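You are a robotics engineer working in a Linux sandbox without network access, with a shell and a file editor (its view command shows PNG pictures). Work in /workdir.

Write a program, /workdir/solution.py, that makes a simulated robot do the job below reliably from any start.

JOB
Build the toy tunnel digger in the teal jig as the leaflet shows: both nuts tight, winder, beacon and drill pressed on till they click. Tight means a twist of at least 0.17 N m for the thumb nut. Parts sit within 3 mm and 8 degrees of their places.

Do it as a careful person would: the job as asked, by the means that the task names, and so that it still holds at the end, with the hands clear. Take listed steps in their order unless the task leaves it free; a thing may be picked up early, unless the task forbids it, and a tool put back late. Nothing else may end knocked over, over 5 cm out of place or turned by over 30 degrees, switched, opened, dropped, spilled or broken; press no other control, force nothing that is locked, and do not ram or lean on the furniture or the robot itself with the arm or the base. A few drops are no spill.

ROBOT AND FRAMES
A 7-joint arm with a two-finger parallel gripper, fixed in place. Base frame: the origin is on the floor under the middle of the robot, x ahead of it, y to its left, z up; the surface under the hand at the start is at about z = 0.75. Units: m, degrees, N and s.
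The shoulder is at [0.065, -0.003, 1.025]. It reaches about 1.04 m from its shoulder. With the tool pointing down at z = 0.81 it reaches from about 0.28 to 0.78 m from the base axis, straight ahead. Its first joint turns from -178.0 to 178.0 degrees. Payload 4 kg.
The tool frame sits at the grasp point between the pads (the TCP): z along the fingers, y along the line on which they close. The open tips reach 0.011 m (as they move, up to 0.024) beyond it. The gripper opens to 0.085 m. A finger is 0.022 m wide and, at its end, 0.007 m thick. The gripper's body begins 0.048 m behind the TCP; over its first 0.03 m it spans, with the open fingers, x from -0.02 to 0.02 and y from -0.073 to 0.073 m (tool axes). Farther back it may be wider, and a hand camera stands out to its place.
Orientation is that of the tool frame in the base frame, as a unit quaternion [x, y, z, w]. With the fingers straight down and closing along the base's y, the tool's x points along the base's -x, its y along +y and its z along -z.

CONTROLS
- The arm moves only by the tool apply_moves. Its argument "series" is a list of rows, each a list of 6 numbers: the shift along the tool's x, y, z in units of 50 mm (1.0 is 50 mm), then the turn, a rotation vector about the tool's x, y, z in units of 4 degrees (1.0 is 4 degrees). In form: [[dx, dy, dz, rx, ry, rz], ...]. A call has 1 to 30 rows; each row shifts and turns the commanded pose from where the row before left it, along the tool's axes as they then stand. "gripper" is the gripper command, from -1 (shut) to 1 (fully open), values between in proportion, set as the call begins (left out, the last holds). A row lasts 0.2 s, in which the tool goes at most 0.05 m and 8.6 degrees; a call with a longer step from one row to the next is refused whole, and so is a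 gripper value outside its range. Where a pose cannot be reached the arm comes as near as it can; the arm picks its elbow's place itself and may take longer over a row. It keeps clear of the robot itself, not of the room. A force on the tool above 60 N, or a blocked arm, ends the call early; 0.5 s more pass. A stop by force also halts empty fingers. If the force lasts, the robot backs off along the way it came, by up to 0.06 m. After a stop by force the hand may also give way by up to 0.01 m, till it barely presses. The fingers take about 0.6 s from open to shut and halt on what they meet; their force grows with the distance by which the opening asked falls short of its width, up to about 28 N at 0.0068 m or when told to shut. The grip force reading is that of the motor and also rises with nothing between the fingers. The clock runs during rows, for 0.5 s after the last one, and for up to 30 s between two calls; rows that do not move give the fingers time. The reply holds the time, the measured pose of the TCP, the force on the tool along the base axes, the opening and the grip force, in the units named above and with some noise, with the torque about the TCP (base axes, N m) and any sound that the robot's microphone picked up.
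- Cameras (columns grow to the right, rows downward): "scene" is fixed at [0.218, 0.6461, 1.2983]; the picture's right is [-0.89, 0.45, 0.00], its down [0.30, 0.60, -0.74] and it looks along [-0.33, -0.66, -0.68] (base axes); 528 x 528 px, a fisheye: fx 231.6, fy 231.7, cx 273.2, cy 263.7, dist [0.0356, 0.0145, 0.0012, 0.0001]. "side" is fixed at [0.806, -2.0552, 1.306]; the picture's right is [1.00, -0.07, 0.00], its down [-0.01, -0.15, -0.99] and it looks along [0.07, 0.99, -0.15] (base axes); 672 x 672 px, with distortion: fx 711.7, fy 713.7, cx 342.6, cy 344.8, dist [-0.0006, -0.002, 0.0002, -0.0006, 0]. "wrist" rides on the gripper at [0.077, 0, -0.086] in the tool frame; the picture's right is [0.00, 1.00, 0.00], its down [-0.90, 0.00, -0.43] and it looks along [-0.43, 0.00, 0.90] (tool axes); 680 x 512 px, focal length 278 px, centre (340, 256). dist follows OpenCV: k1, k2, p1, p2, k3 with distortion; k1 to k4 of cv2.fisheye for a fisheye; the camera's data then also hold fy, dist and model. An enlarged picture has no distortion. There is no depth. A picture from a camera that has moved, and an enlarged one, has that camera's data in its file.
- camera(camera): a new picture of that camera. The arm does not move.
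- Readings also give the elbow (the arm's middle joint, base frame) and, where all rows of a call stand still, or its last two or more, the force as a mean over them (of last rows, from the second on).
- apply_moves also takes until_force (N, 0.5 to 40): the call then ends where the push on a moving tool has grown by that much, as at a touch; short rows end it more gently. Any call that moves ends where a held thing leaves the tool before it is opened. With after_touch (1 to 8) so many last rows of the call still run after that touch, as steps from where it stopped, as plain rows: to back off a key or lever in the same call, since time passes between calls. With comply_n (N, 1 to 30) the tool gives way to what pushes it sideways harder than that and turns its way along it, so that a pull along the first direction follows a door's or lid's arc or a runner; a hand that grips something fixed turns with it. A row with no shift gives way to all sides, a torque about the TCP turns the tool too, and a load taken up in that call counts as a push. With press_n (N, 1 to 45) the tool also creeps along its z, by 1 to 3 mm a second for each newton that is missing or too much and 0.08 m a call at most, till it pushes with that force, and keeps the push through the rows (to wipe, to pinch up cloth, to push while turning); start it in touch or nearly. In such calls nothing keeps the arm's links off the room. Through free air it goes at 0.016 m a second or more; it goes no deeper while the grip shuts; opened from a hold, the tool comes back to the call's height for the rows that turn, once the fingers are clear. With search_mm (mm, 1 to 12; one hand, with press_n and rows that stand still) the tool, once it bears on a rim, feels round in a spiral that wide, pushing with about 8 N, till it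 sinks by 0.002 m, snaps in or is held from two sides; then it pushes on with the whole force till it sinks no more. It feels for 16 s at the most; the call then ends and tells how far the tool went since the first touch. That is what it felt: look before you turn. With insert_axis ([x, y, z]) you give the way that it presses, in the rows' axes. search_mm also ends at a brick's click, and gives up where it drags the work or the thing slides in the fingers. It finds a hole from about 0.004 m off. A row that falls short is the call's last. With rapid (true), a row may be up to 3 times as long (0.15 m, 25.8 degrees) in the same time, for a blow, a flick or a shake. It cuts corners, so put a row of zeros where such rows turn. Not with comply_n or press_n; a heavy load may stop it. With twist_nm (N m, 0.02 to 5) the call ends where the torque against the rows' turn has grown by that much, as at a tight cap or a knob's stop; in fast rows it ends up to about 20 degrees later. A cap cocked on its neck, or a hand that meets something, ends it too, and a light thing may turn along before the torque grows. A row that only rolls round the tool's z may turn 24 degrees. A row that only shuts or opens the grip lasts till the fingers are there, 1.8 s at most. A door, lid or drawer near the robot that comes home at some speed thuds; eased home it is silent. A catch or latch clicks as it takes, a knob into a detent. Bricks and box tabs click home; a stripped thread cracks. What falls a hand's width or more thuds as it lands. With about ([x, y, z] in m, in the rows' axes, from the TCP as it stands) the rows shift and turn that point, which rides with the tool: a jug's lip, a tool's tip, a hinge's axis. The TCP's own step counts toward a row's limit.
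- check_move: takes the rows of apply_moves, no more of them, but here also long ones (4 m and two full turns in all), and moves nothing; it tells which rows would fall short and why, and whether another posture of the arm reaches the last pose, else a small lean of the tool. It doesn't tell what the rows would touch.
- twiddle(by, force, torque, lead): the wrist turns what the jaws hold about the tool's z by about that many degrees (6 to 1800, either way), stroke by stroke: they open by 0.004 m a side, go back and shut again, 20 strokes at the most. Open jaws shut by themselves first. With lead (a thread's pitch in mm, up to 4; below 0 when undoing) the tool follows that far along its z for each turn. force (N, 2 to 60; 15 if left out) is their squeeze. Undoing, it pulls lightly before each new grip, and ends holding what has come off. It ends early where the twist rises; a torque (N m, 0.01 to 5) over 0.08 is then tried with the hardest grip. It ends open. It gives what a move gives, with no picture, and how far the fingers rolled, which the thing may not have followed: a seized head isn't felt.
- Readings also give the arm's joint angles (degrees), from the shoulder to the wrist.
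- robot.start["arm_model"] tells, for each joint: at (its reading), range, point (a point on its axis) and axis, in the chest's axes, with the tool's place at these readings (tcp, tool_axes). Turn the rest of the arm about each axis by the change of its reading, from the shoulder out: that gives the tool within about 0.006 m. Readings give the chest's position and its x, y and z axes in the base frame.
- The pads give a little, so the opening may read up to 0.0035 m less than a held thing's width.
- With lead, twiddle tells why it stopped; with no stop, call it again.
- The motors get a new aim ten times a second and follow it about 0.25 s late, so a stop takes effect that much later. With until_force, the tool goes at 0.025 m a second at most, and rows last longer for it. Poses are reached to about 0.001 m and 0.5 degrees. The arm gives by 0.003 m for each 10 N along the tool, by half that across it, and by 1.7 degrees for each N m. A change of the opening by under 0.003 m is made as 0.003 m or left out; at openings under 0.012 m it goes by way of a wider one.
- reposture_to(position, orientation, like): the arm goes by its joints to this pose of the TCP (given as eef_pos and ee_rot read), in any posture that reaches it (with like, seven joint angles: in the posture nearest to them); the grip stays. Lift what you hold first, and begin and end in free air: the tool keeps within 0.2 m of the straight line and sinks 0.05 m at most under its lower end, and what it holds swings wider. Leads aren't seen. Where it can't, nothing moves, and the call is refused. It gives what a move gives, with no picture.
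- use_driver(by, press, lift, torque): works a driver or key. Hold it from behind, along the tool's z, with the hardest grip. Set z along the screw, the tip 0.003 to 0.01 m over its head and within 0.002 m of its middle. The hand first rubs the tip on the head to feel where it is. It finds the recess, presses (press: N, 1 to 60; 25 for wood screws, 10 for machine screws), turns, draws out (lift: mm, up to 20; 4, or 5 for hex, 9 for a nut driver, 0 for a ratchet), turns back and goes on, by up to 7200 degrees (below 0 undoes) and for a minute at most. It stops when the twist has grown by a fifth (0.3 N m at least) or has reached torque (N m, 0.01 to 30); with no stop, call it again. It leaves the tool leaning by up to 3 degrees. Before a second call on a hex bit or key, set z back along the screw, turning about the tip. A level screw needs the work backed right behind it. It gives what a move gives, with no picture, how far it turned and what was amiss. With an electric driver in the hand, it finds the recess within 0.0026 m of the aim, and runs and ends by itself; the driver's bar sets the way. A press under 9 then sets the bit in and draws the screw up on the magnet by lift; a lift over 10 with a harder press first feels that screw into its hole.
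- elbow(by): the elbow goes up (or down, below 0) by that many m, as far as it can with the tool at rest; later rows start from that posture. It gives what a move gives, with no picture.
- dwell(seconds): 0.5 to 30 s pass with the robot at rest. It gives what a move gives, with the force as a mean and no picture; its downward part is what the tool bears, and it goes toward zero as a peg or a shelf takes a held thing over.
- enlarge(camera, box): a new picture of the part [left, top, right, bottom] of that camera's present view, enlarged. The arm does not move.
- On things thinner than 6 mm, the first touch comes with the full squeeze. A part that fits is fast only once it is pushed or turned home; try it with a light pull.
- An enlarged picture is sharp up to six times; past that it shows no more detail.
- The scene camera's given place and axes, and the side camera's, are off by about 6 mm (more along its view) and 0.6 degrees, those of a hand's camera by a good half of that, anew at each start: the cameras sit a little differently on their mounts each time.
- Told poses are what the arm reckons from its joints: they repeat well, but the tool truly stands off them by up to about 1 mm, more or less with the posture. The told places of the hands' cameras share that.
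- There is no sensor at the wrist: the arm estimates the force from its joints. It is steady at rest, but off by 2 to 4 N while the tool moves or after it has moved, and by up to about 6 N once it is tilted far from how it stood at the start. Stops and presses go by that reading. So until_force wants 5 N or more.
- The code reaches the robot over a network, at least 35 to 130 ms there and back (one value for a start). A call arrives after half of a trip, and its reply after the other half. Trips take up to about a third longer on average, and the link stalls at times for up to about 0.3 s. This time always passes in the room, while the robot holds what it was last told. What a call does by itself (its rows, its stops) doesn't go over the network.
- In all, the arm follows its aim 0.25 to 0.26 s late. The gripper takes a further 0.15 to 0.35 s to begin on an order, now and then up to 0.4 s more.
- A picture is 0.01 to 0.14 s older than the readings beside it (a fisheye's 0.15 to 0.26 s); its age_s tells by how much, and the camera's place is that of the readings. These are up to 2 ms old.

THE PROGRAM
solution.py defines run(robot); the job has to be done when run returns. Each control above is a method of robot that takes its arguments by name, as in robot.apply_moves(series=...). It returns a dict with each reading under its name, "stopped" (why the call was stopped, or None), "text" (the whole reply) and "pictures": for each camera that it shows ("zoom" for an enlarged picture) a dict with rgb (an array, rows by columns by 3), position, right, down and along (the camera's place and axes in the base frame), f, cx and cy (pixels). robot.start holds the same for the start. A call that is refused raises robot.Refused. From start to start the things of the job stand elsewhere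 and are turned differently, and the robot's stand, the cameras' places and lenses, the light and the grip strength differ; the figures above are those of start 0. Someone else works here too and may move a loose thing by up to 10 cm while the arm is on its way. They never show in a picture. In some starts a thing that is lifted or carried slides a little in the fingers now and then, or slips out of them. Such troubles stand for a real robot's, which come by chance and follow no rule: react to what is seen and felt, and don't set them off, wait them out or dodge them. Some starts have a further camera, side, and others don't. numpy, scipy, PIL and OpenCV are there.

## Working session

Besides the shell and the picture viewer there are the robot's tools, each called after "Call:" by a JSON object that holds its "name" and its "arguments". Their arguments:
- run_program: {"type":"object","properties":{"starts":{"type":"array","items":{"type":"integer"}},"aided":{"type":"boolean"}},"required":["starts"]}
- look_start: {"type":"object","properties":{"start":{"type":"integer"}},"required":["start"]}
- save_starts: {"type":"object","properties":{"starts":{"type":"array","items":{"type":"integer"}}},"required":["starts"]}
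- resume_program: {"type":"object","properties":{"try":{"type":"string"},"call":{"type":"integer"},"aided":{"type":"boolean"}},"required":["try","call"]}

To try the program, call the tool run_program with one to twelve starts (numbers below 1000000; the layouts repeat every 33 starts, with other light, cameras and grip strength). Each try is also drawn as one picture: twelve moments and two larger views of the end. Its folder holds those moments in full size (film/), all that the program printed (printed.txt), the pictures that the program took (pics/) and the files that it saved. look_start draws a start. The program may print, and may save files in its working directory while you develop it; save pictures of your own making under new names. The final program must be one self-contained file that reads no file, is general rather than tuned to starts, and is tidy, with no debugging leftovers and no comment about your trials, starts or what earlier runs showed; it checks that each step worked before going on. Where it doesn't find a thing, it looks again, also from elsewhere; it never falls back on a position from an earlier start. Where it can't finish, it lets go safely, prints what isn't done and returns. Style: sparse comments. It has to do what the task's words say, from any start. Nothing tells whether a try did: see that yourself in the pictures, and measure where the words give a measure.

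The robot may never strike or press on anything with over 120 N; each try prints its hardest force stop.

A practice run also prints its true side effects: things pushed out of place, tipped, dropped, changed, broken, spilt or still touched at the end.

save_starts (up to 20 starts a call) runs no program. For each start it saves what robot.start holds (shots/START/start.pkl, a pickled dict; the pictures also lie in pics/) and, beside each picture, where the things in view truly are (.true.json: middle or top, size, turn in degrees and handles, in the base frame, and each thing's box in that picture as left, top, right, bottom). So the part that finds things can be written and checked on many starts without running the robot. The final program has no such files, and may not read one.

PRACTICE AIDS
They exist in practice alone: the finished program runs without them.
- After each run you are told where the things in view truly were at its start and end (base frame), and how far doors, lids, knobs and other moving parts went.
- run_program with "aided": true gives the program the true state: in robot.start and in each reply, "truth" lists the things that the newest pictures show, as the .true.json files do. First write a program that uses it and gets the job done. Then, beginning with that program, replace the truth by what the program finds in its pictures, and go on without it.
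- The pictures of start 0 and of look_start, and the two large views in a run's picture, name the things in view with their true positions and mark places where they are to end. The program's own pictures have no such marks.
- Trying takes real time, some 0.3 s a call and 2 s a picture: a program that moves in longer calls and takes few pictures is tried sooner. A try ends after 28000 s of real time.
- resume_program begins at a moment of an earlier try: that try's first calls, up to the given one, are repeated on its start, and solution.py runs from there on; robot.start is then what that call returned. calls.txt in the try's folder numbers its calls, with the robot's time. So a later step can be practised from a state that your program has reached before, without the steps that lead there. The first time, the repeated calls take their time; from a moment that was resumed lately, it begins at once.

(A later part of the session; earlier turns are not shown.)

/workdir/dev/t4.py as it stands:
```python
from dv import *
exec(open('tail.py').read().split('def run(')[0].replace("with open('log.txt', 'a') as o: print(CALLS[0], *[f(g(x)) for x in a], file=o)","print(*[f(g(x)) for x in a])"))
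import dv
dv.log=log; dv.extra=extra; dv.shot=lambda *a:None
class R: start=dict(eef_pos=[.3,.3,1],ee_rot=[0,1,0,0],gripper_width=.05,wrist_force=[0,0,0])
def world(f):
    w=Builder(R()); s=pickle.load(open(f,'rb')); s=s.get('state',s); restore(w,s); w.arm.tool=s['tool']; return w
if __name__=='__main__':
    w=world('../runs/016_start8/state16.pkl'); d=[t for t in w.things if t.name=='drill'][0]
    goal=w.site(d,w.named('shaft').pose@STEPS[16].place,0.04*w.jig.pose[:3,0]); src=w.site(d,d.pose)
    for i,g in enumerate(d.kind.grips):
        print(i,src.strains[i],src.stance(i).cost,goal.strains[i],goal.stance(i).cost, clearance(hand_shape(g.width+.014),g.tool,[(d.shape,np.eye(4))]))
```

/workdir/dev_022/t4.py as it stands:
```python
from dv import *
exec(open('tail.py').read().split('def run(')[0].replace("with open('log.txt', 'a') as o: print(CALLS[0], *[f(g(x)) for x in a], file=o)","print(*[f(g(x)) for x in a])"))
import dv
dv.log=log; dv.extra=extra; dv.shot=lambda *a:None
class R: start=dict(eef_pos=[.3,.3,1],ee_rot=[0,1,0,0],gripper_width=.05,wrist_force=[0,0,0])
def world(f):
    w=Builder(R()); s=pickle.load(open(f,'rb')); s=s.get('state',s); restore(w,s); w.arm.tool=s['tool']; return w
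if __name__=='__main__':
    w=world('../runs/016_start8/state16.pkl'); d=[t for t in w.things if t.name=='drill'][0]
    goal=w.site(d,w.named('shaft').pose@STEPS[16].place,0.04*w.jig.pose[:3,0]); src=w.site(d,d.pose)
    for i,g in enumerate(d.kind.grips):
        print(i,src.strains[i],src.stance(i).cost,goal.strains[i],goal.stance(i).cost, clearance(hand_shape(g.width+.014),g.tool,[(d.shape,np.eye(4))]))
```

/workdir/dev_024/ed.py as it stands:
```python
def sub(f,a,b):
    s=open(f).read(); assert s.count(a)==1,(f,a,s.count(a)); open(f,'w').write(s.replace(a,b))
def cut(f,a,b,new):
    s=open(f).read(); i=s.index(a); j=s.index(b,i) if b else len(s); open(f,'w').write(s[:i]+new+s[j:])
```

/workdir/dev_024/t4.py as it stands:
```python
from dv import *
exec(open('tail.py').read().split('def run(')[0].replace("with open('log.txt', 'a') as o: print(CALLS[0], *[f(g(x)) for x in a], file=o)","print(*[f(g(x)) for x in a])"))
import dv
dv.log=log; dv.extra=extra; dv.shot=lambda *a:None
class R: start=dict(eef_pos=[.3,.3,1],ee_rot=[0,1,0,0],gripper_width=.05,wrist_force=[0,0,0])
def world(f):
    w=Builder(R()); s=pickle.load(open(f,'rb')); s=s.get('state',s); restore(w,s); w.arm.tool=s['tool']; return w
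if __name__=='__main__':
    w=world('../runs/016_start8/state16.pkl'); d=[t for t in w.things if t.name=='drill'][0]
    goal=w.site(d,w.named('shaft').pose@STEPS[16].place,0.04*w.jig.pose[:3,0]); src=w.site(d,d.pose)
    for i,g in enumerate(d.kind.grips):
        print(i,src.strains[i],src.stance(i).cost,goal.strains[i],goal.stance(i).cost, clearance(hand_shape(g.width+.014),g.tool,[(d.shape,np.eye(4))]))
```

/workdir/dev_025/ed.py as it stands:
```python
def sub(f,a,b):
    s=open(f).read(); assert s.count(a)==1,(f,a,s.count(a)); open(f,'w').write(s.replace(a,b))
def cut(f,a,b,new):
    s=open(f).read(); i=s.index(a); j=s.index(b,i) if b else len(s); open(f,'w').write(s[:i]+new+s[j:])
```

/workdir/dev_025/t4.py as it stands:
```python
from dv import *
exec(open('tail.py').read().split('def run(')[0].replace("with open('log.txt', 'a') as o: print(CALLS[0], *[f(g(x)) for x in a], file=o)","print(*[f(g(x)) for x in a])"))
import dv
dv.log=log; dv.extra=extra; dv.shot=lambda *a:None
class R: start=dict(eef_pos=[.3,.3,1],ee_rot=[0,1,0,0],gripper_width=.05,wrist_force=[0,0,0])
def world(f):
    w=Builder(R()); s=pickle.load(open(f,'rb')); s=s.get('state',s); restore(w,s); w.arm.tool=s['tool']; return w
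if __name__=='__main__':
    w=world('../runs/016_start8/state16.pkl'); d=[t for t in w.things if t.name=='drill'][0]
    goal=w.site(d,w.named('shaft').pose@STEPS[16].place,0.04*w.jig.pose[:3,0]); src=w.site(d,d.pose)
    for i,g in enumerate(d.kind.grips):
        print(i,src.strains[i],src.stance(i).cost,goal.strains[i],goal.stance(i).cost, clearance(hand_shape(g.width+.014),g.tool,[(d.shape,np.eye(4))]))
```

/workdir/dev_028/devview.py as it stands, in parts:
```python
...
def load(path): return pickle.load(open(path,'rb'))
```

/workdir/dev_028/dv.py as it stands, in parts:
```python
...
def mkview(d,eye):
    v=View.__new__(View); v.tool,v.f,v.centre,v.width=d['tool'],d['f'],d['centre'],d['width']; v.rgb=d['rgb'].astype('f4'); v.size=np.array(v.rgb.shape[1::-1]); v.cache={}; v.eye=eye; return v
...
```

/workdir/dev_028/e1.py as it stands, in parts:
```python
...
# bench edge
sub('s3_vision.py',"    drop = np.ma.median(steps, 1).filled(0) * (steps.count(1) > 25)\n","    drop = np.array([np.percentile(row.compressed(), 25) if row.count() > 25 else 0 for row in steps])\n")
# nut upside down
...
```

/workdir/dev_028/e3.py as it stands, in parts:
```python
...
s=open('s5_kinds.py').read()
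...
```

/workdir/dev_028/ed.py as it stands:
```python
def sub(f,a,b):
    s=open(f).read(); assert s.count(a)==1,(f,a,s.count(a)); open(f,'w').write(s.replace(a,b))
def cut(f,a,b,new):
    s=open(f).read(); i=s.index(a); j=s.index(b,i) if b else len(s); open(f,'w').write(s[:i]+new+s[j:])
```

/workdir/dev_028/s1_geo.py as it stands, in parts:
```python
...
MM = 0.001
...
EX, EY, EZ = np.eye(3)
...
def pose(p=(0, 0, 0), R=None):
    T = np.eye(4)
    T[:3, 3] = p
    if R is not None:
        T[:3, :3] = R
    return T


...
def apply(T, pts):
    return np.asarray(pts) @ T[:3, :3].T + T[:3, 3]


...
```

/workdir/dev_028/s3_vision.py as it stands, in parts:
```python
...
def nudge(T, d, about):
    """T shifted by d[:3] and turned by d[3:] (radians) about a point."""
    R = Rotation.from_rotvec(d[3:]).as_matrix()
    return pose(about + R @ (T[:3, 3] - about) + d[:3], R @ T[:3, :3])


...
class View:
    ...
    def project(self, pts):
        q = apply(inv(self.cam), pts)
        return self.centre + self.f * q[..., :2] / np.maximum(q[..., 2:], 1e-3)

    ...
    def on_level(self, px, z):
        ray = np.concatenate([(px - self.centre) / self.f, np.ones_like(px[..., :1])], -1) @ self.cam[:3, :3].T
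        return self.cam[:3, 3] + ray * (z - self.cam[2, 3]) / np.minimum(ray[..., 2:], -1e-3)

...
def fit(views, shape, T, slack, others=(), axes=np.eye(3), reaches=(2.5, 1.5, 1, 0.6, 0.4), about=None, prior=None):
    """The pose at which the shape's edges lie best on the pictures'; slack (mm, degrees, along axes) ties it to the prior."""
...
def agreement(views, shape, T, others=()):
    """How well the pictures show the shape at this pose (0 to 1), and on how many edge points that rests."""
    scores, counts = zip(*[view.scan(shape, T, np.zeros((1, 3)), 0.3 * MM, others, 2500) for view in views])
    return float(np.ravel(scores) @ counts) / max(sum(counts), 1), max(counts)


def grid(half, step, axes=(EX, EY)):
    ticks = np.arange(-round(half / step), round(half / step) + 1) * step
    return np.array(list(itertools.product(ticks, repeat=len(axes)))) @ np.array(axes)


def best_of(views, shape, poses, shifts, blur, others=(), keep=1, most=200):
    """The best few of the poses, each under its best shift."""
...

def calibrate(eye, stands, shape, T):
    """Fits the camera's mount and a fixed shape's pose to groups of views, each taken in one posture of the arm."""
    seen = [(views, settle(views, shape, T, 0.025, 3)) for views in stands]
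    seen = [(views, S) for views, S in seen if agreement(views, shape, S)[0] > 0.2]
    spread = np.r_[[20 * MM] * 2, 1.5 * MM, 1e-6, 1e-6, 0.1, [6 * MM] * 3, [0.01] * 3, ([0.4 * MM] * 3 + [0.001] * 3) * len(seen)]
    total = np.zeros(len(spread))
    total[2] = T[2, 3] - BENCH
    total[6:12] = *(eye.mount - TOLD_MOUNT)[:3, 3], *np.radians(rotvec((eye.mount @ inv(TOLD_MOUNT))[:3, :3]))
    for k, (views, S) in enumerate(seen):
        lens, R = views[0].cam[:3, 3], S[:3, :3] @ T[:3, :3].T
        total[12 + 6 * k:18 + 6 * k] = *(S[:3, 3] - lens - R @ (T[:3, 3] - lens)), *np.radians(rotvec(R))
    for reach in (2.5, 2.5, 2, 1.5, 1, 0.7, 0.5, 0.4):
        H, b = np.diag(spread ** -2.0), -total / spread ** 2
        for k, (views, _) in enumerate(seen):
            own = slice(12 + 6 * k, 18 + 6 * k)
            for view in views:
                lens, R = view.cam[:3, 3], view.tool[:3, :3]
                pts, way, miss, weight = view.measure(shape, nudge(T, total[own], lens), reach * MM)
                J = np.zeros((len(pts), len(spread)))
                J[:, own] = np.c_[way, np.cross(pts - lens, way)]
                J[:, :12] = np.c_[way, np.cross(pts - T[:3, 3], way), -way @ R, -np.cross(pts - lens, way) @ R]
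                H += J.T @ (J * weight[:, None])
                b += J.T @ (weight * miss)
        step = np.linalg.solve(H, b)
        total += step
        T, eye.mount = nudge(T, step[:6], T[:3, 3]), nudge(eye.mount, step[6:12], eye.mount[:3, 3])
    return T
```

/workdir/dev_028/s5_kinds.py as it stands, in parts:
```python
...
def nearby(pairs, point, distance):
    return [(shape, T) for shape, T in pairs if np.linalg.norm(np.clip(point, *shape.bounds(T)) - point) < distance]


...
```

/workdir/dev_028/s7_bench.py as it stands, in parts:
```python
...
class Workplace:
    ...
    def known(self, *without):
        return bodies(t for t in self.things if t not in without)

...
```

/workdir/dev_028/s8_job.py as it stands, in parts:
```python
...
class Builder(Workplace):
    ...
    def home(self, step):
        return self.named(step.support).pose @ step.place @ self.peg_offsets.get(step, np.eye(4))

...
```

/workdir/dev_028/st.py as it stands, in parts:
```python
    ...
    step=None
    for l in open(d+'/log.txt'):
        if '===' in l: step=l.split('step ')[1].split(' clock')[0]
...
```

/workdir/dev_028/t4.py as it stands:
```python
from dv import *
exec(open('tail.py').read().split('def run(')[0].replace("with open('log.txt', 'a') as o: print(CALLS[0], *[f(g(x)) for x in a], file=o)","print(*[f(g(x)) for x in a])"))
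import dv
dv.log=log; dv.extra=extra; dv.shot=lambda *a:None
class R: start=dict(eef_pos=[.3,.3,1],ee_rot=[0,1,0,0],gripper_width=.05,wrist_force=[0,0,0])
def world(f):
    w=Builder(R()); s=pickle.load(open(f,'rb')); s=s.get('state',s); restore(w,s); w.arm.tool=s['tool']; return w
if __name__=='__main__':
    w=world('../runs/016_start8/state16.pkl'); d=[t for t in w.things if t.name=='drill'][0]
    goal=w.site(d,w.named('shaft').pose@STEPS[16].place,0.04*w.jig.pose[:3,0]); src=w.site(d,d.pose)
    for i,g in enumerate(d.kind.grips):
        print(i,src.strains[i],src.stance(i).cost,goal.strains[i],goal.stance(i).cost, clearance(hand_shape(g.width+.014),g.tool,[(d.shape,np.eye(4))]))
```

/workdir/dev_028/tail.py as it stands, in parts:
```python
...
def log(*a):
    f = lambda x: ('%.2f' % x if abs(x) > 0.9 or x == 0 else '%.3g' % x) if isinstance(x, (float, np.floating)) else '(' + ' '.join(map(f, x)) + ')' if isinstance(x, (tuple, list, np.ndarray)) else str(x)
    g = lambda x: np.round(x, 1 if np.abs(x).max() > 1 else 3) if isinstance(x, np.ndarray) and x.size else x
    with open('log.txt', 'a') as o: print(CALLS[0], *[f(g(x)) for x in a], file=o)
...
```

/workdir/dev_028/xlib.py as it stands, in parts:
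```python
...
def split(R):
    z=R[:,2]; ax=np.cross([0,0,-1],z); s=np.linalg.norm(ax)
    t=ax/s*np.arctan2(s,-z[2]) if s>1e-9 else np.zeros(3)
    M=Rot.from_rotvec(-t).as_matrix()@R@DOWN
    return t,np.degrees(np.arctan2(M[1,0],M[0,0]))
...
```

```bash
cd /workdir/dev; cat > t33.py <<'E'
from t4 import *
import collections
def perch(views, shape, home, others):
    middle = apply(home, shape.middle)
    tilts = [nudge(home, np.r_[0, 0, 0, home[:3, :3] @ [a, b, 0]], middle)
             for a in np.arange(-1, 2) * 3 * MM / shape.hi[1] for b in np.arange(-2, 3) * 2 * MM / shape.radius]
    shifts = (grid(0.003, 0.001)[:, None] + np.outer(np.arange(3, 13) * MM, EZ)).reshape(-1, 3)
    fits = [fit(views, shape, T, (2, 2, 2, 3, 3, 2), others, reaches=(1.5, 1, 0.6, 0.4)) for _, T in best_of(views, shape, tilts, shifts, 0.6 * MM, others, keep=2)]
    return max([(agreement(views, shape, T, others)[0], T) for T in fits], key=lambda f: f[0])
out=[]
for run in sys.argv[1:]:
  for d in sorted(glob.glob(f'../runs/{run}*')):
    for l in open(d+'/log.txt'):
        p=l.split()
        if len(p)>1 and p[1]=='placed':
            f=f'{d}/v{int(p[0]):04d}.pkl'
            try: s=pickle.load(open(f,'rb')); w=world(f)
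            except Exception as e: continue
            name=s['text'][7:]
            if not s['text'].startswith('placed'): continue
            v=mkview(s['view'],w.arm)
            c=v.on_level(v.size/2., 0.83)
            cand=[t for t in w.things if t.name==name and t not in w.fitted] or [t for t in w.things if t.name==name]
            th=min(cand,key=lambda t: np.linalg.norm(v.project(apply(t.pose,t.shape.middle))-v.size/2))
            others=nearby(w.known(th),th.pose[:3,3],0.2)
            t0=time.time(); near=agreement([v],th.shape,th.pose,others)[0]; sc,T=perch([v],th.shape,th.pose,others)
            up=(apply(T,th.shape.corners)-apply(th.pose,th.shape.corners))[:,2]/MM
            out.append((name,d[8:].replace('_start','_'),p[0],round(near,2),round(sc,2),round(sc/max(near,.01),2),round(up.min(),1),round(up.max(),1),round(time.time()-t0,2)))
pickle.dump(out,open(f'/tmp/perch_{sys.argv[1]}.pkl','wb'))
E
(python t33.py 028 022 & python t33.py 025 024; wait); python - <<'E'
import pickle,collections,numpy as np
o=pickle.load(open('/tmp/perch_028.pkl','rb'))+pickle.load(open('/tmp/perch_025.pkl','rb'))
g=collections.defaultdict(list)
for r in o: g[r[0]].append(r)
for k,v in g.items():
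    v.sort(key=lambda r:-r[5]); n=sorted(r[3] for r in v)
    print(k,len(v),'near',n[:4],np.median(n),'ratio med',np.median([r[5] for r in v]),'t',np.mean([r[8] for r in v]).round(2))
    for r in v[:7]:
        if r[5]>1.12: print('    ',*r[1:8])
E
```

```text
chassis 40 near [0.53, 0.53, 0.55, 0.55] 0.605 ratio med 0.895 t 0.77
axle 79 near [0.4, 0.44, 0.45, 0.46] 0.53 ratio med 1.12 t 0.33
     028_33 103 0.48 0.63 1.31 0.5 2.5
     025_18 83 0.47 0.59 1.25 1.0 1.8
     024_18 82 0.48 0.59 1.22 0.1 2.7
     024_24 63 0.5 0.61 1.21 0.7 2.6
     022_2 69 0.51 0.61 1.2 1.3 1.7
     025_32 83 0.55 0.66 1.2 0.8 2.5
     025_44 64 0.4 0.48 1.2 -1.2 4.3
motor 38 near [0.5, 0.5, 0.52, 0.52] 0.55 ratio med 1.025 t 0.34
red gear 38 near [0.44, 0.48, 0.52, 0.52] 0.54 ratio med 1.12 t 0.37
     028_43 120 0.48 0.6 1.24 2.5 2.6
     028_35 125 0.52 0.64 1.22 2.2 2.3
     028_46 144 0.53 0.62 1.16 2.2 2.5
     022_2 146 0.53 0.62 1.16 2.1 2.3
     025_18 139 0.52 0.61 1.16 2.0 2.1
     024_24 115 0.53 0.62 1.16 2.1 2.4
     025_38 127 0.53 0.61 1.15 2.2 2.3
blue gear 37 near [0.48, 0.5, 0.51, 0.51] 0.57 ratio med 1.04 t 0.35
shaft 37 near [0.27, 0.33, 0.56, 0.57] 0.61 ratio med 0.97 t 0.35
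     028_43 157 0.27 0.38 1.41 4.6 8.2
     028_47 170 0.33 0.38 1.18 4.0 8.9
shell 37 near [0.27, 0.39, 0.41, 0.45] 0.8 ratio med 1.0 t 0.53
     028_43 181 0.39 0.8 2.02 1.2 7.1
     028_34 205 0.27 0.49 1.79 4.3 5.8
     025_56 177 0.48 0.79 1.65 2.9 4.3
     028_47 211 0.41 0.57 1.38 2.4 6.9
     024_21 198 0.67 0.83 1.24 0.1 3.0
nut 187 near [0.48, 0.52, 0.53, 0.53] 0.79 ratio med 1.0 t 0.27
     022_9 365 0.48 0.67 1.38 -3.6 -3.0
     028_43 281 0.66 0.83 1.25 4.0 4.1
     028_47 331 0.7 0.86 1.23 3.4 3.6
     022_9 408 0.52 0.61 1.16 -3.2 -1.8
     022_9 450 0.54 0.62 1.15 -3.1 -1.4
winder 35 near [0.51, 0.55, 0.57, 0.61] 0.73 ratio med 0.98 t 0.28
seat 35 near [0.35, 0.37, 0.37, 0.41] 0.73 ratio med 0.98 t 0.27
cab 34 near [0.75, 0.78, 0.78, 0.78] 0.82 ratio med 1.01 t 0.33
beacon 33 near [0.51, 0.52, 0.54, 0.58] 0.62 ratio med 0.93 t 0.25
pipe 66 near [0.74, 0.74, 0.75, 0.77] 0.81 ratio med 0.98 t 0.31
drill 33 near [0.52, 0.52, 0.52, 0.53] 0.65 ratio med 0.9 t 0.27
     025_42 660 0.55 0.74 1.34 -3.5 -0.1
     028_41 610 0.52 0.66 1.27 -3.3 -0.1
     028_35 579 0.64 0.8 1.25 -2.6 0.4
     025_36 581 0.65 0.76 1.18 -3.0 0.2
     028_34 594 0.64 0.75 1.16 -2.2 -0.0
     028_45 555 0.67 0.78 1.16 -2.9 0.7
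     028_33 597 0.52 0.59 1.13 -3.3 0.6
```

```bash
cd /workdir/dev; sed -i 's/for b in np.arange(-2, 3) \* 2 \* MM \/ shape.radius/for b in np.arange(-5, 6) * 2 * MM \/ shape.radius/; s/keep=2/keep=3/' t33.py; sed -i "s/if len(p)>1 and p\[1\]=='placed':/if len(p)>1 and p[1]=='placed' and p[2] in ('shaft','shell'):/" t33.py; (python t33.py 028 022 & python t33.py 025 024 023; wait); cat > t34.py <<'E'
import pickle,collections,numpy as np
o=pickle.load(open('/tmp/perch_028.pkl','rb'))+pickle.load(open('/tmp/perch_025.pkl','rb'))
g=collections.defaultdict(list)
for r in o: g[r[0]].append(r)
for k,v in g.items():
    v.sort(key=lambda r:-r[5]); n=sorted(r[3] for r in v)
    print(k,len(v),'near',n[:4],np.median(n),'ratio med',np.median([r[5] for r in v]),'t',np.mean([r[8] for r in v]).round(2))
    for r in v[:9]:
        if r[5]>1.05: print('    ',*r[1:8])
E
python t34.py; python - <<'E'
import cv2, numpy as np
d='/workdir/runs/'
a=[cv2.imread(d+f) for f in ('028_start34/v0205.jpg','025_start56/v0177.jpg')]
cv2.imwrite('/tmp/m.jpg', np.hstack(a))
E
awk '/=== step 7/,/=== step 9/' ../runs/028_start34/log.txt | cut -c1-200 | grep -v -E "plan|inspect|hold"
```

```text
shaft 46 near [0.27, 0.33, 0.56, 0.57] 0.61 ratio med 0.98 t 0.47
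     028_43 157 0.27 0.61 2.26 1.5 14.9
     028_47 170 0.33 0.65 2.01 1.5 12.4
shell 46 near [0.27, 0.39, 0.41, 0.45] 0.795 ratio med 1.0 t 0.74
     028_43 181 0.39 0.8 2.02 1.2 7.1
     028_34 205 0.27 0.51 1.88 3.2 4.6
     025_56 177 0.48 0.79 1.65 2.9 4.3
     028_47 211 0.41 0.59 1.42 -3.1 9.1
     024_21 198 0.67 0.83 1.24 0.1 3.0
     028_37 179 0.69 0.77 1.12 0.4 0.9
     022_16 181 0.62 0.68 1.11 0.4 0.6
     024_25 186 0.7 0.75 1.07 0.6 0.6
     023_29 180 0.77 0.83 1.07 0.5 1.3
184 === step 7 shell clock 332.90 real 572.03
195 toy chassis 0.303 0.303 194 (-0.159 0.32 0.00) 0.0864
195 support chassis 0.307 191 (-0.00 0.007 0.00) 0.00419 tilt 24.05 posture (0.7 96.10 66.00 21.90 0.3)
198 insert (-0.1 0.4 15.10) force (0.1 -1.90 1.80) ()
199   pushed (-0.1 0.6 15.00) force (0.3 -2.30 2.00) ()
200   pushed (-0.00 0.6 15.10) force (0.00 -2.30 1.30) ()
201   grope stopped in row 2: it sank and bears again, or is held from two sides; 
201   groped (0.8 -0.3 2.30) force (0.8 -1.90 2.30) ()
205 toy chassis 0.176 0.378 94 (-1.20 -0.1 0.00) 1.54
205 placed shell 0.272 0.244 828 (-0.092 -0.261 -0.056) -0.853 free 0.463 (-0.5 0.00 1.90) (1.60 0.2 -1.00)
205 === step 8 nut clock 370.30 real 636.27
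215 toy shell 0.387 0.447 255 (4.10 -0.8 0.00) 0.369
215 peg 0.701 57 (-3.40 -0.2 -0.00)
217 toy shell 0.344 0.488 327 (-1.00 1.60 0.00) 0.246
217 peg 0.648 82 (-2.40 -1.80 0.00)
221 insert (0.2 -0.1 14.10) force (1.40 -0.00 -0.2) ()
222   pushed (0.1 0.00 14.10) force (1.30 -0.00 0.9) ()
223   pushed (0.2 0.5 13.80) force (-0.1 -0.9 2.30) ()
224   grope stopped in row 2: it sank and bears again, or is held from two sides; 
224   groped (-2.50 -2.10 6.60) force (-1.60 -0.4 0.6) ()
228 toy shell 0.144 0.785 256 (-2.40 -2.70 0.00) -1.22
228 placed nut 0.838 0.838 153 (0.158 0.356 0.017) 1.55e-10 free 0.843 (-0.016 0.324 0.43) (-0.148 -0.181 0.00)
299 stroke 11 180 36.30 h 0.599 at (-1.00 0.9 0.1) w 23.60 F (-0.4 0.4 0.1) (0.05 0.04 0.08) () stopped in row 4: the torque grew by the amount asked; the commanded pose is now the measured one
305 stroke 12 180 165.80 h 0.139 at (-0.539 -0.424 -0.169) w 24.40 F (-0.2 -0.1 -0.6) (0.29 0.05 -0.03) () stopped in row 13: the torque grew by the amount asked; the commanded pose is now the measure
311 stroke 13 180 20.46 h 0.0818 at (0.5 1.30 -0.4) w 24.40 F (2.40 1.70 0.6) (-0.08 0.17 0.14) () stopped in row 3: the torque grew by the amount asked; the commanded pose is now the measured one
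317 stroke 14 180 21.39 h 0.0224 at (1.20 1.40 -0.7) w 24.40 F (3.30 0.2 -1.30) (-0.03 0.12 -0.07) () stopped in row 3: the torque grew by the amount asked; the commanded pose is now the measured one
323 stroke 15 180 21.39 h 0.00 at (-0.117 0.99 -0.369) w 24.40 F (0.4 0.00 -0.5) (0.08 0.09 0.01) () stopped in row 3: the torque grew by the amount asked; the commanded pose is now the measured one
326 toy shell 0.379 0.796 275 (2.50 1.90 0.00) 1.03
326 placed nut 0.87 0.867 120 (-1.00 -0.4 0.00) -2.41e-10 free 0.863 (-1.00 -0.5 0.4) (-0.556 -0.91 0.001)
326 === step 9 nut clock 579.90 real 1026.17
```

View /tmp/m.jpg

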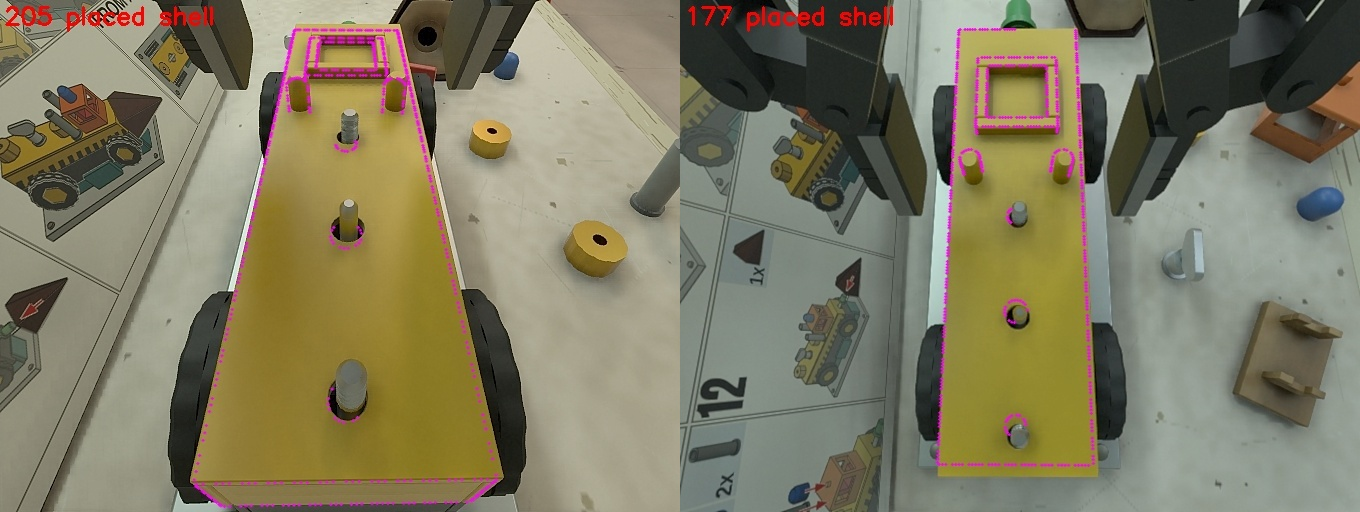

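```bash
cd /workdir/dev; cat > e13.py <<'E'
from ed import sub, cut
sub('s3_vision.py', '''def calibrate(eye''', '''def perched(views, shape, T, others):
    """The best-fitting pose, with its score, in which the shape is held up above T, level or tipped."""
    middle, shifts = apply(T, shape.middle), grid(0.002, 0.001, (EX, EY, EZ))
    poses = [nudge(T, np.r_[0, 0, up, T[:3, :3] @ [roll / shape.hi[1], pitch / shape.radius, 0]] * MM, middle)
             for up in (3, 6, 10) for roll in (-3, 0, 3) for pitch in range(-up, up + 1, 2 if up > 3 else 3)]
    fits = [fit(views, shape, S, (2, 2, 3, 4, 4, 2), others) for _, S in best_of(views, shape, poses, shifts, 0.6 * MM, others, 3)]
    return max([(agreement(views, shape, S, others)[0], S) for S in fits], key=lambda f: f[0])


def calibrate(eye''')
E
python e13.py; sed -i "s/ and p\[2\] in ('shaft','shell')/ and p[2] not in ('drill','winder','beacon')/; s/sc,T=perch(/sc,T=perched(/" t33.py; (python t33.py 028 022 & python t33.py 025 024 023; wait); sed -i 's/r\[5\]>1.05/r[5]>1.15/; s/v\[:9\]/v[:7]/' t34.py; python t34.py
```

```text
Still running in the background as job /tmp/bash_jobs.1000/de8807e8233d (pid 24764).
```

```bash
cat /tmp/bash_jobs.1000/de8807e8233d/rc 2>/dev/null; tail -60 /tmp/bash_jobs.1000/de8807e8233d/stdout; ls -la /tmp/perch_0*.pkl; cd /workdir/dev; wc -l s*.py tail.py; cat mk.sh
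```

```text
-rw-r--r-- 1 agent agent  5896 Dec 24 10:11 /tmp/perch_025.pkl
-rw-r--r-- 1 agent agent 29817 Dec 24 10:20 /tmp/perch_028.pkl
   212 s1_geo.py
   133 s2_models.py
   325 s3_vision.py
   210 s4_arm.py
   219 s5_kinds.py
   129 s6_plan.py
   375 s7_bench.py
   362 s8_job.py
    13 st.py
    61 tail.py
  2039 total
#!/bin/bash
# mk.sh UNTIL [RESUME]
cd /workdir/dev; (cat s[1-8]_*.py tail.py; echo "UNTIL=${1:-17}"; echo "RESUME='${2}'"; cat extra.py 2>/dev/null) > ../solution.py; python -m py_compile ../solution.py
```

```bash
cd /workdir/dev; cat s8_job.py
```

```text
# ---------------------------------------------------------------- the job

class Step:
    """Heights in mm along the way in. entry: the part is clear of the toy; snug: its close fit begins;
    caught: it can no longer miss its place; stop: it first comes to rest."""

    def __init__(self, name, support, at, heights, yaw=0.0):
        self.name, self.support, self.place = name, support, flat(*np.array(at) * MM, yaw)
        self.entry, self.snug, self.caught, self.stop = np.array(heights) * MM


STEPS = [Step('chassis', 'jig', (0, 0, 28.1), (12, 12, 4, 0)),
         Step('axle', 'chassis', (-66, 0, 13.5), (45, 19, 6.5, 0)),
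         Step('axle', 'chassis', (66, 0, 13.5), (45, 19, 6.5, 0)),
         Step('motor', 'chassis', (-40, 0, 3), (27, 8, 2.7, 0)),
         Step('red gear', 'chassis', (0, 0, 19.6), (50, 50, 8, 0)),
         Step('blue gear', 'chassis', (33, 0, 19.6), (17, 17, 5.7, 0), yaw=180 / 14),
         Step('shaft', 'chassis', (86, 0, 38), (11, 11, 3.7, 0)),
         Step('shell', 'chassis', (0, 0, 30), (40, 27, 8, 0)),
         Step('nut', 'shell', (0, 0, 25.4), (23, 14, 10.5, 6.2)),
         Step('nut', 'shell', (-82, 0, 25.4), (23, 14, 10.5, 6.2)),
         Step('winder', 'shell', (-40, 0, 26), (19, 13, 7, 1.6)),
         Step('seat', 'shell', (56, 0, 25.4), (6, 6, 2.2, 0)),
         Step('cab', 'shell', (56, 0, 25.4), (31, 6, 2.2, 0)),
         Step('beacon', 'cab', (0, 0, 42), (7, 7, 3.5, 1.3)),
         Step('pipe', 'shell', (19, 18.5, 25.4), (15, 15, 8, 0)),
         Step('pipe', 'shell', (19, -18.5, 25.4), (15, 15, 8, 0)),
         Step('drill', 'shaft', (19, 0, 0), (26, 20, 9, 3))]
PRESSED = ('winder', 'beacon', 'drill')
PEGS = {'nut': stud_shape, 'winder': spindle_shape}
# Parts that a knock could unseat, each with the part that hides it or stands on it later.
UNSECURED = {**dict.fromkeys(('axle', 'motor', 'red gear', 'blue gear', 'shaft'), 'shell'), 'seat': 'cab', 'cab': 'beacon', 'pipe': None}


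class Builder(Workplace):
    def __init__(self, robot):
        super().__init__(robot)
        self.fitted, self.peg_offsets = {}, {}

    def remaining(self):
        return [step for step in STEPS if step not in self.fitted.values()]

    def named(self, name):
        return next(t for t in [self.jig, *self.fitted] if t.name == name)

    def home(self, step):
        return self.named(step.support).pose @ step.place @ self.peg_offsets.get(step, np.eye(4))

    def way_out(self, step):
        return self.home(step)[:3, 0] if step.name == 'drill' else EZ

    def short(self, step):
        """How far the held part still is from home, along its way in."""
        return (self.arm.tool @ inv(self.grip) - self.home(step))[:3, 3] @ self.way_out(step)

    def loose(self):
        return [t for t in self.things if t.kind and t not in self.fitted]

    def fetch(self, step):
        thing = min([t for t in self.loose() if t.name == step.name], key=lambda t: gap(t.pose, self.home(step))[0])
        self.bring(thing, self.site(thing, self.home(step), (step.entry + 0.015) * self.way_out(step)))

    def finished_toy(self):
        places, toy = {'jig': self.jig.pose}, []
        for step in STEPS:
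            places[step.name] = places[step.support] @ step.place
            toy.append((self.kinds[step.name].shape, places[step.name]))
        return toy

    def hemmed_in(self):
        """A loose part that the growing toy would put out of reach."""
        toy, fixed = self.finished_toy(), bodies(t for t in self.things if not t.kind)
        turn = {t: max(k for k, step in enumerate(STEPS) if step.name == t.name) for t in self.loose()}
        for thing, last in turn.items():
            later = bodies(t for t in turn if t is not thing and turn[t] >= last)
            if not Site(thing.kind, thing.pose, fixed + toy[:last] + later, self.bench).has_grip(3):
                if self.site(thing, thing.pose).has_grip(3):
                    return thing

    def put_aside(self, thing, obstacles=()):
        source = self.site(thing, thing.pose)
        goals = self.spots(thing, [*self.finished_toy(), *obstacles])
        if goals:
            goal = min(goals, key=lambda site: first_move([source, site]).cost)
            self.bring(thing, goal)
            self.set_down(goal.pose)

    def make_room(self):
        while thing := self.hemmed_in():
            log('HEMMED', thing.name)  #D
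            before = thing.pose
            self.put_aside(thing)
            if thing.pose is before:
                return

    def unblock(self, thing):
        """Looks again at a part that the hand can't get at, and moves a loose neighbour that is in the way."""
        self.search(thing)
        for other in sorted(self.loose(), key=lambda t: gap(t.pose, thing.pose)[0])[:6]:
            if Site(thing.kind, thing.pose, self.known(thing, other) + self.walls, self.bench).has_grip(4):
                if other is not thing:
                    log('UNBLOCK', other.name)  #D
                    self.put_aside(other, [(block((-0.06, 0.06), (-0.06, 0.06), (0, 0.05)), flat(*thing.pose[:3, 3]))])
                return

    def close_up(self, shape, *poses):
        """A picture of a part on or over the toy. It also tells where the toy now stands, for that has play in the jig."""
        view = self.arm.photo(np.vstack([apply(T, shape.corners) for T in poses]), max(0.015, 0.045 - shape.radius))
        body = next(t for name in ('shell', 'chassis', 'jig') for t in [self.jig, *self.fitted] if t.name == name)
        others, middle = nearby(self.known(body), poses[0][:3, 3], 0.2), poses[0][:3, 3]
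        fits = [fit([view], body.shape, body.pose, (1.2, 1.2, 0, 0, 0, 0.7), others, about=middle),
                settle([view], body.shape, body.pose, 6 * MM, 3, others, middle)]
        (near, count), (far, _) = [agreement([view], body.shape, T, others) for T in fits]
        move = fits[far > 1.12 * near] @ inv(body.pose)
        log('toy', body.name, near, far, count, (apply(move, middle) - middle) @ body.pose[:3, :3] / MM, yaw_of(move))  #D
        if max(near, far) < 0.25 or count < 60:
            return view, False
        for thing in self.fitted or [self.jig]:
            thing.pose = move @ thing.pose
        return view, True

    def find_peg(self, step, view):
        """Measures a peg that comes up through the shell, where it has play."""
        peg, place = PEGS[step.name](), self.named('shell').pose @ step.place
        others = bodies(t for t in self.things if t is self.held or t.name in ('shell', 'nut'))
        T = settle([view], peg, place, 2.4 * MM, 0, others)
        score, count = agreement([view], peg, T, others)
        log('peg', score, count, (inv(place) @ T)[:3, 3] / MM)  #D
        shot(view, [(peg, T), (self.held.shape, self.held.pose)], others[:0], 'over ' + step.name)  #D
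        if score > 0.2 and count > 20 and gap(place, T)[0] < 2.8 * MM:
            self.peg_offsets[step] = inv(place) @ T
            return True
        return False

    def find_support(self, step, view):
        support, middle = self.named(step.support), self.home(step)[:3, 3]
        others = nearby(self.known(support), middle, 0.2)
        T = fit([view], support.shape, support.pose, (0.8, 0.8, 0, 0, 0, 0.3), others, about=middle, reaches=(1.5, 1, 0.6, 0.4))
        score, count = agreement([view], support.shape, T, others)
        log('support', support.name, score, count, apply(inv(self.home(step)), (T @ step.place)[:3, 3]) / MM, yaw_of(inv(support.pose) @ T), 'tilt', angle(self.arm.tool[:3, 2], -EZ), 'posture', np.round(posture(self.arm.tool), 2))  #D
        shot(view, [(support.shape, T), (self.held.shape, self.held.pose)], [o for o in others if o[0] is not self.held.shape], 'over ' + step.name)  #D
        if score > 0.15:
            support.pose = T
        return score > 0.15

    def take_aim(self, step):
        """Over the part's place, measures the part in the fingers and what it goes onto."""
        arm, thing = self.arm, self.held

        def hover():
            return shifted(self.home(step), (step.entry + 0.015) * self.way_out(step)) @ self.grip
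        for aside in (0, 0.05):
            self.travel(within_reach(shifted(hover(), -aside * self.jig.pose[:3, 1])))
            thing.pose = arm.tool @ inv(self.grip)
            view, located = self.close_up(thing.shape, self.home(step), thing.pose)
            if not self.check_hold(view):
                raise Trouble(f'the {thing.name} lies askew in the fingers')
            if not (workable(self.home(step) @ self.grip)
                    and clearance(hand_shape(arm.width), self.home(step) @ self.grip, self.known(thing)) > -0.7 * MM):
                raise Trouble(f'the {thing.name} has slid too far in the fingers')
            if located and (self.find_peg if step.name in PEGS else self.find_support)(step, view):
                break
        if np.any(np.greater(gap(arm.aim, within_reach(hover())), (0.008, 3))):
            self.travel(within_reach(hover()))

    def insert(self, step):
        """Brings the held part to rest in its place; tells whether it got there."""
        arm, home, out = self.arm, self.home(step), self.way_out(step)
        end = shifted(home, -2.5 * MM * out) @ self.grip

        def held_up(height):
            return height < self.short(step) < step.snug + 3 * MM and self.holding()
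        arm.sounds = []
        arm.steer(shifted(home, (step.snug + 2 * MM) * out) @ self.grip, end)
        where = lambda: apply(inv(home), (arm.tool @ inv(self.grip))[:3, 3]) / MM  #D
        log('insert', where(), 'force', arm.force @ home[:3, :3], arm.sounds)  #D
        for force in (7, 9):
            if held_up(step.stop + 2.2 * MM):
                arm.feel(end, 0.0015, force)
                log('  pushed', where(), 'force', arm.force @ home[:3, :3], arm.sounds)  #D
        # Feeling round on the cab would drag it off its seat.
        if held_up(step.caught) and step.support != 'cab':
            arm.grope(-out)
            log('  groped', where(), 'force', arm.force @ home[:3, :3], arm.sounds)  #D
        self.mind_hold()
        if self.short(step) > step.caught:
            return False
        if step.name == 'nut' and self.short(step) < 2.5 * MM:
            self.withdraw(step)
            self.grip = pose((0, 0, 14 * MM), rot(EX, 180)) @ self.grip
            raise Trouble('the nut is upside down: its thread does not catch')
        if step.name in PRESSED:
            for force in (10, 16, 22, 28):
                if not self.clicked():
                    arm.feel(shifted(arm.aim, -0.022 * out), 0.0015, force)
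                    log('press', force, where(), arm.sounds)  #D
            return self.clicked()
        return True

    def withdraw(self, step):
        self.arm.feel(shifted(self.arm.aim, (step.entry + 0.012 - self.short(step)) * self.way_out(step)), 0.005, 20)
        self.arm.trim()

    def clicked(self):
        return any('snap' in sound or 'click' in sound for sound in self.arm.sounds)

    def stroke(self, centre):
        """The tool's first pose and its turn for strokes on a nut: half turns, with the fingers opening across the toy where
        they clear the pegs; at the end of the arm's reach shorter ones, leaning outward."""
        first = max([pose(centre, self.jig.pose[:3, :3] @ rot(EZ, a) @ DOWN) for a in (0, 180)], key=lambda T: posture(T).roll)
        span = 180
        for lean, shorter in ((5, 110), (9, 90)):
            if posture(shifted(first, 0.015 * EZ)).reach > FULL_REACH:
                first, span = pose(centre, rot(EZ, azimuth(centre) + shorter / 2) @ rot(EY, -lean) @ rot(EZ, 180) @ DOWN), shorter
        return first, span

    def tighten(self, step, nut):
        """Screws a nut down stroke by stroke, till several strokes in a row end early at the twist asked for."""
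        arm, height, stiff, first = self.arm, step.stop, 0, None
        for count in range(60):
            if first is None:
                (self.verify if count else self.confirm)(step, nut, height)
                first, span = self.stroke(np.r_[nut.pose[:2, 3], self.home(step)[2, 3] + 9 * MM + finger_reach(0.0248)])
                down = EZ if span == 180 else -first[2, :3]
                arm.open_to(0.036)
                self.travel(within_reach(shifted(first, (height + 0.02) * EZ)))
            arm.trim()
            arm.run([shifted(first, (height + z) * EZ) for z in (0.006, 0.003, 0)])
            astride = arm.tool[2, 3] - first[2, 3] < height + 2 * MM
            if astride:
                arm.open_to(0)
            if not astride or arm.width < 0.02:
                log('MISSED NUT', count, arm.width)  #D
                arm.open_to(0.036)
                arm.run([within_reach(shifted(arm.aim, 0.035 * EZ))], rest=2)
                first = None
                continue
            free = arm.spin(span, down, twist_nm=0.25)
            turned = wrap(yaw_of(first) - yaw_of(arm.aim) - 90) + 90
            height = max(height - turned / 360 * MM, 0)
            free or log('stroke', count, span, turned, 'h', height / MM, 'at', apply(inv(first), arm.tool[:3, 3]) / MM, 'w', arm.width / MM, 'F', arm.force, arm.reply['torque'], arm.sounds, arm.reply['stopped'])  #D
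            stiff = stiff + 1 if not free and turned < 45 else 0
            arm.open_to(0.036)
            if stiff >= (3 if height < MM else 6):
                arm.run([shifted(arm.aim, 0.009 * EZ), within_reach(shifted(arm.aim, 0.035 * EZ))], rest=2)
                return
            arm.run([shifted(arm.aim, 0.009 * EZ)])
            arm.spin(-turned, down)
        raise Lost('a nut does not get tight')

    def verify(self, step, thing, height=0.0):
        """Looks at a part on the toy; tells whether it sits in its place."""
        shape = thing.shape
        thing.pose = shifted(self.home(step), height * EZ)
        view, _ = self.close_up(shape, thing.pose)
        home, turn = shifted(self.home(step), height * EZ), min(thing.kind.period / 2, 8)
        others = nearby(self.known(thing), home[:3, 3], 0.2)
        fits = [fit([view], shape, home, (1.5, 1.5, 0.1, 0, 0, turn / 4), others), settle([view], shape, home, 3 * MM, turn, others)]
        (near, count), (far, _) = [agreement([view], shape, T, others) for T in fits]
        thing.pose = fits[far > 1.12 * near]
        free = fit([view], shape, thing.pose, (2, 2, 3, 4, 4, 2 if thing.kind.period else 0), others)  #D
        log('placed', thing.name, near, far, count, apply(inv(home), thing.pose[:3, 3]) / MM, yaw_of(inv(home) @ thing.pose), 'free', agreement([view], thing.shape, free, others)[0], apply(inv(home), free[:3, 3]) / MM, rotvec((inv(home) @ free)[:3, :3]))  #D
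        shot(view, [(thing.shape, thing.pose)], others, 'placed ' + thing.name)  #D
        return max(near, far) > 0.25 and gap(home, thing.pose)[0] < 3.5 * MM

    def confirm(self, step, thing, height=0.0):
        """Makes sure that a part sits in its place, looking from other sides where one picture leaves doubt."""
        home, corners = shifted(self.home(step), height * EZ), thing.shape.corners
        for side in (0, 20, -20):
            if (not side or self.gaze(home[:3, 3], 0.2, 5, 0, side)) and self.verify(step, thing, height):
                return
            log('NOT SEATED', side)  #D
        self.fitted.pop(thing, None)
        self.search(thing)
        if min(np.abs(apply(home @ S, corners) - apply(thing.pose, corners)).max() for S in thing.kind.alike) > 4.5 * MM:
            raise Trouble(f'the {thing.name} is not in its place')
        thing.pose = shifted(home, (apply(thing.pose, thing.shape.middle) - apply(home, thing.shape.middle)) * [1, 1, 0])

    def review(self, point, reach):
        """After a mishap at a point, looks at the parts on the toy that it may have unseated; those count as loose again."""
        for thing, step in list(self.fitted.items()):
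            exposed = thing.name in UNSECURED and not any(t.name == UNSECURED[thing.name] for t in self.fitted)
            if exposed and np.linalg.norm((thing.pose[:3, 3] - point)[:2]) < reach and self.gaze(thing.pose[:3, 3], 0.2, 0):
                log('REVIEW', thing.name)  #D
                with contextlib.suppress(Trouble):
                    self.confirm(step, thing)
                    self.fitted[thing] = step

    def install(self):
        """Fits the first part that the toy lacks."""
        step = self.remaining()[0]
        self.fetch(step)
        thing = self.held
        for _ in range(4):
            self.take_aim(step)
            if self.insert(step):
                break
            self.withdraw(step)
        else:
            raise Trouble(f'the {step.name} does not go in')
        self.let_go(0.04 * EZ)
        if step.name == 'nut':
            self.tighten(step, thing)
        (self.verify if step.name in ('nut', *PRESSED) else self.confirm)(step, thing)
        if step.name == 'shell':
            # The shell hides the chassis from now on, and stands on its studs.
            move = thing.pose @ inv(self.home(step))
            for inner in self.fitted:
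                inner.pose = move @ inner.pose
        self.fitted[thing] = step

    def persist(self, action):
        """Tries an action till it works, putting right in between what went wrong."""
        reason, mishaps = None, []
        for _ in range(8):
            try:
                self.recover()
                while mishaps:
                    self.review(*mishaps.pop())
                if isinstance(reason, Blocked):
                    self.unblock(reason.thing)
                return action()
            except Trouble as trouble:
                log('TROUBLE', trouble)  #D
                reason = trouble
                if self.held:
                    mishaps.append((apply(self.arm.tool @ inv(self.grip), self.held.shape.middle), 0.04 + self.held.shape.radius))
        raise Lost(reason)

    def build(self):
        self.arm.unwind()
        self.find_jig()
        self.measure_up()
        self.persist(self.make_room)
        for _ in range(2 * len(STEPS)):
            if self.remaining():
                self.persist(self.install)

    def stand_clear(self):
        """Puts down whatever the hand still holds, and lifts the hand."""
        arm = self.arm
        with contextlib.suppress(Trouble, Lost, arm.robot.Refused):
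            if self.holding():
                self.set_down(self.resting_place())
        if self.holding():
            arm.feel(shifted(arm.aim, (BENCH - arm.aim[2, 3]) * EZ), 0.005)
            self.let_go(0.04 * EZ)
        arm.feel(within_reach(shifted(arm.aim, max(BENCH + 0.25 - arm.aim[2, 3], 0.01) * EZ)), 0.005, 15)


def run(robot):
    builder = Builder(robot)
    try:
        builder.build()
    except (Lost, robot.Refused) as reason:
        print(f'Cannot go on: {reason}.')
    finally:
        builder.stand_clear()
    left = [step.name for step in builder.remaining()]
    print(f'Not fitted: {", ".join(left)}.' if left else 'The digger is built.')
```

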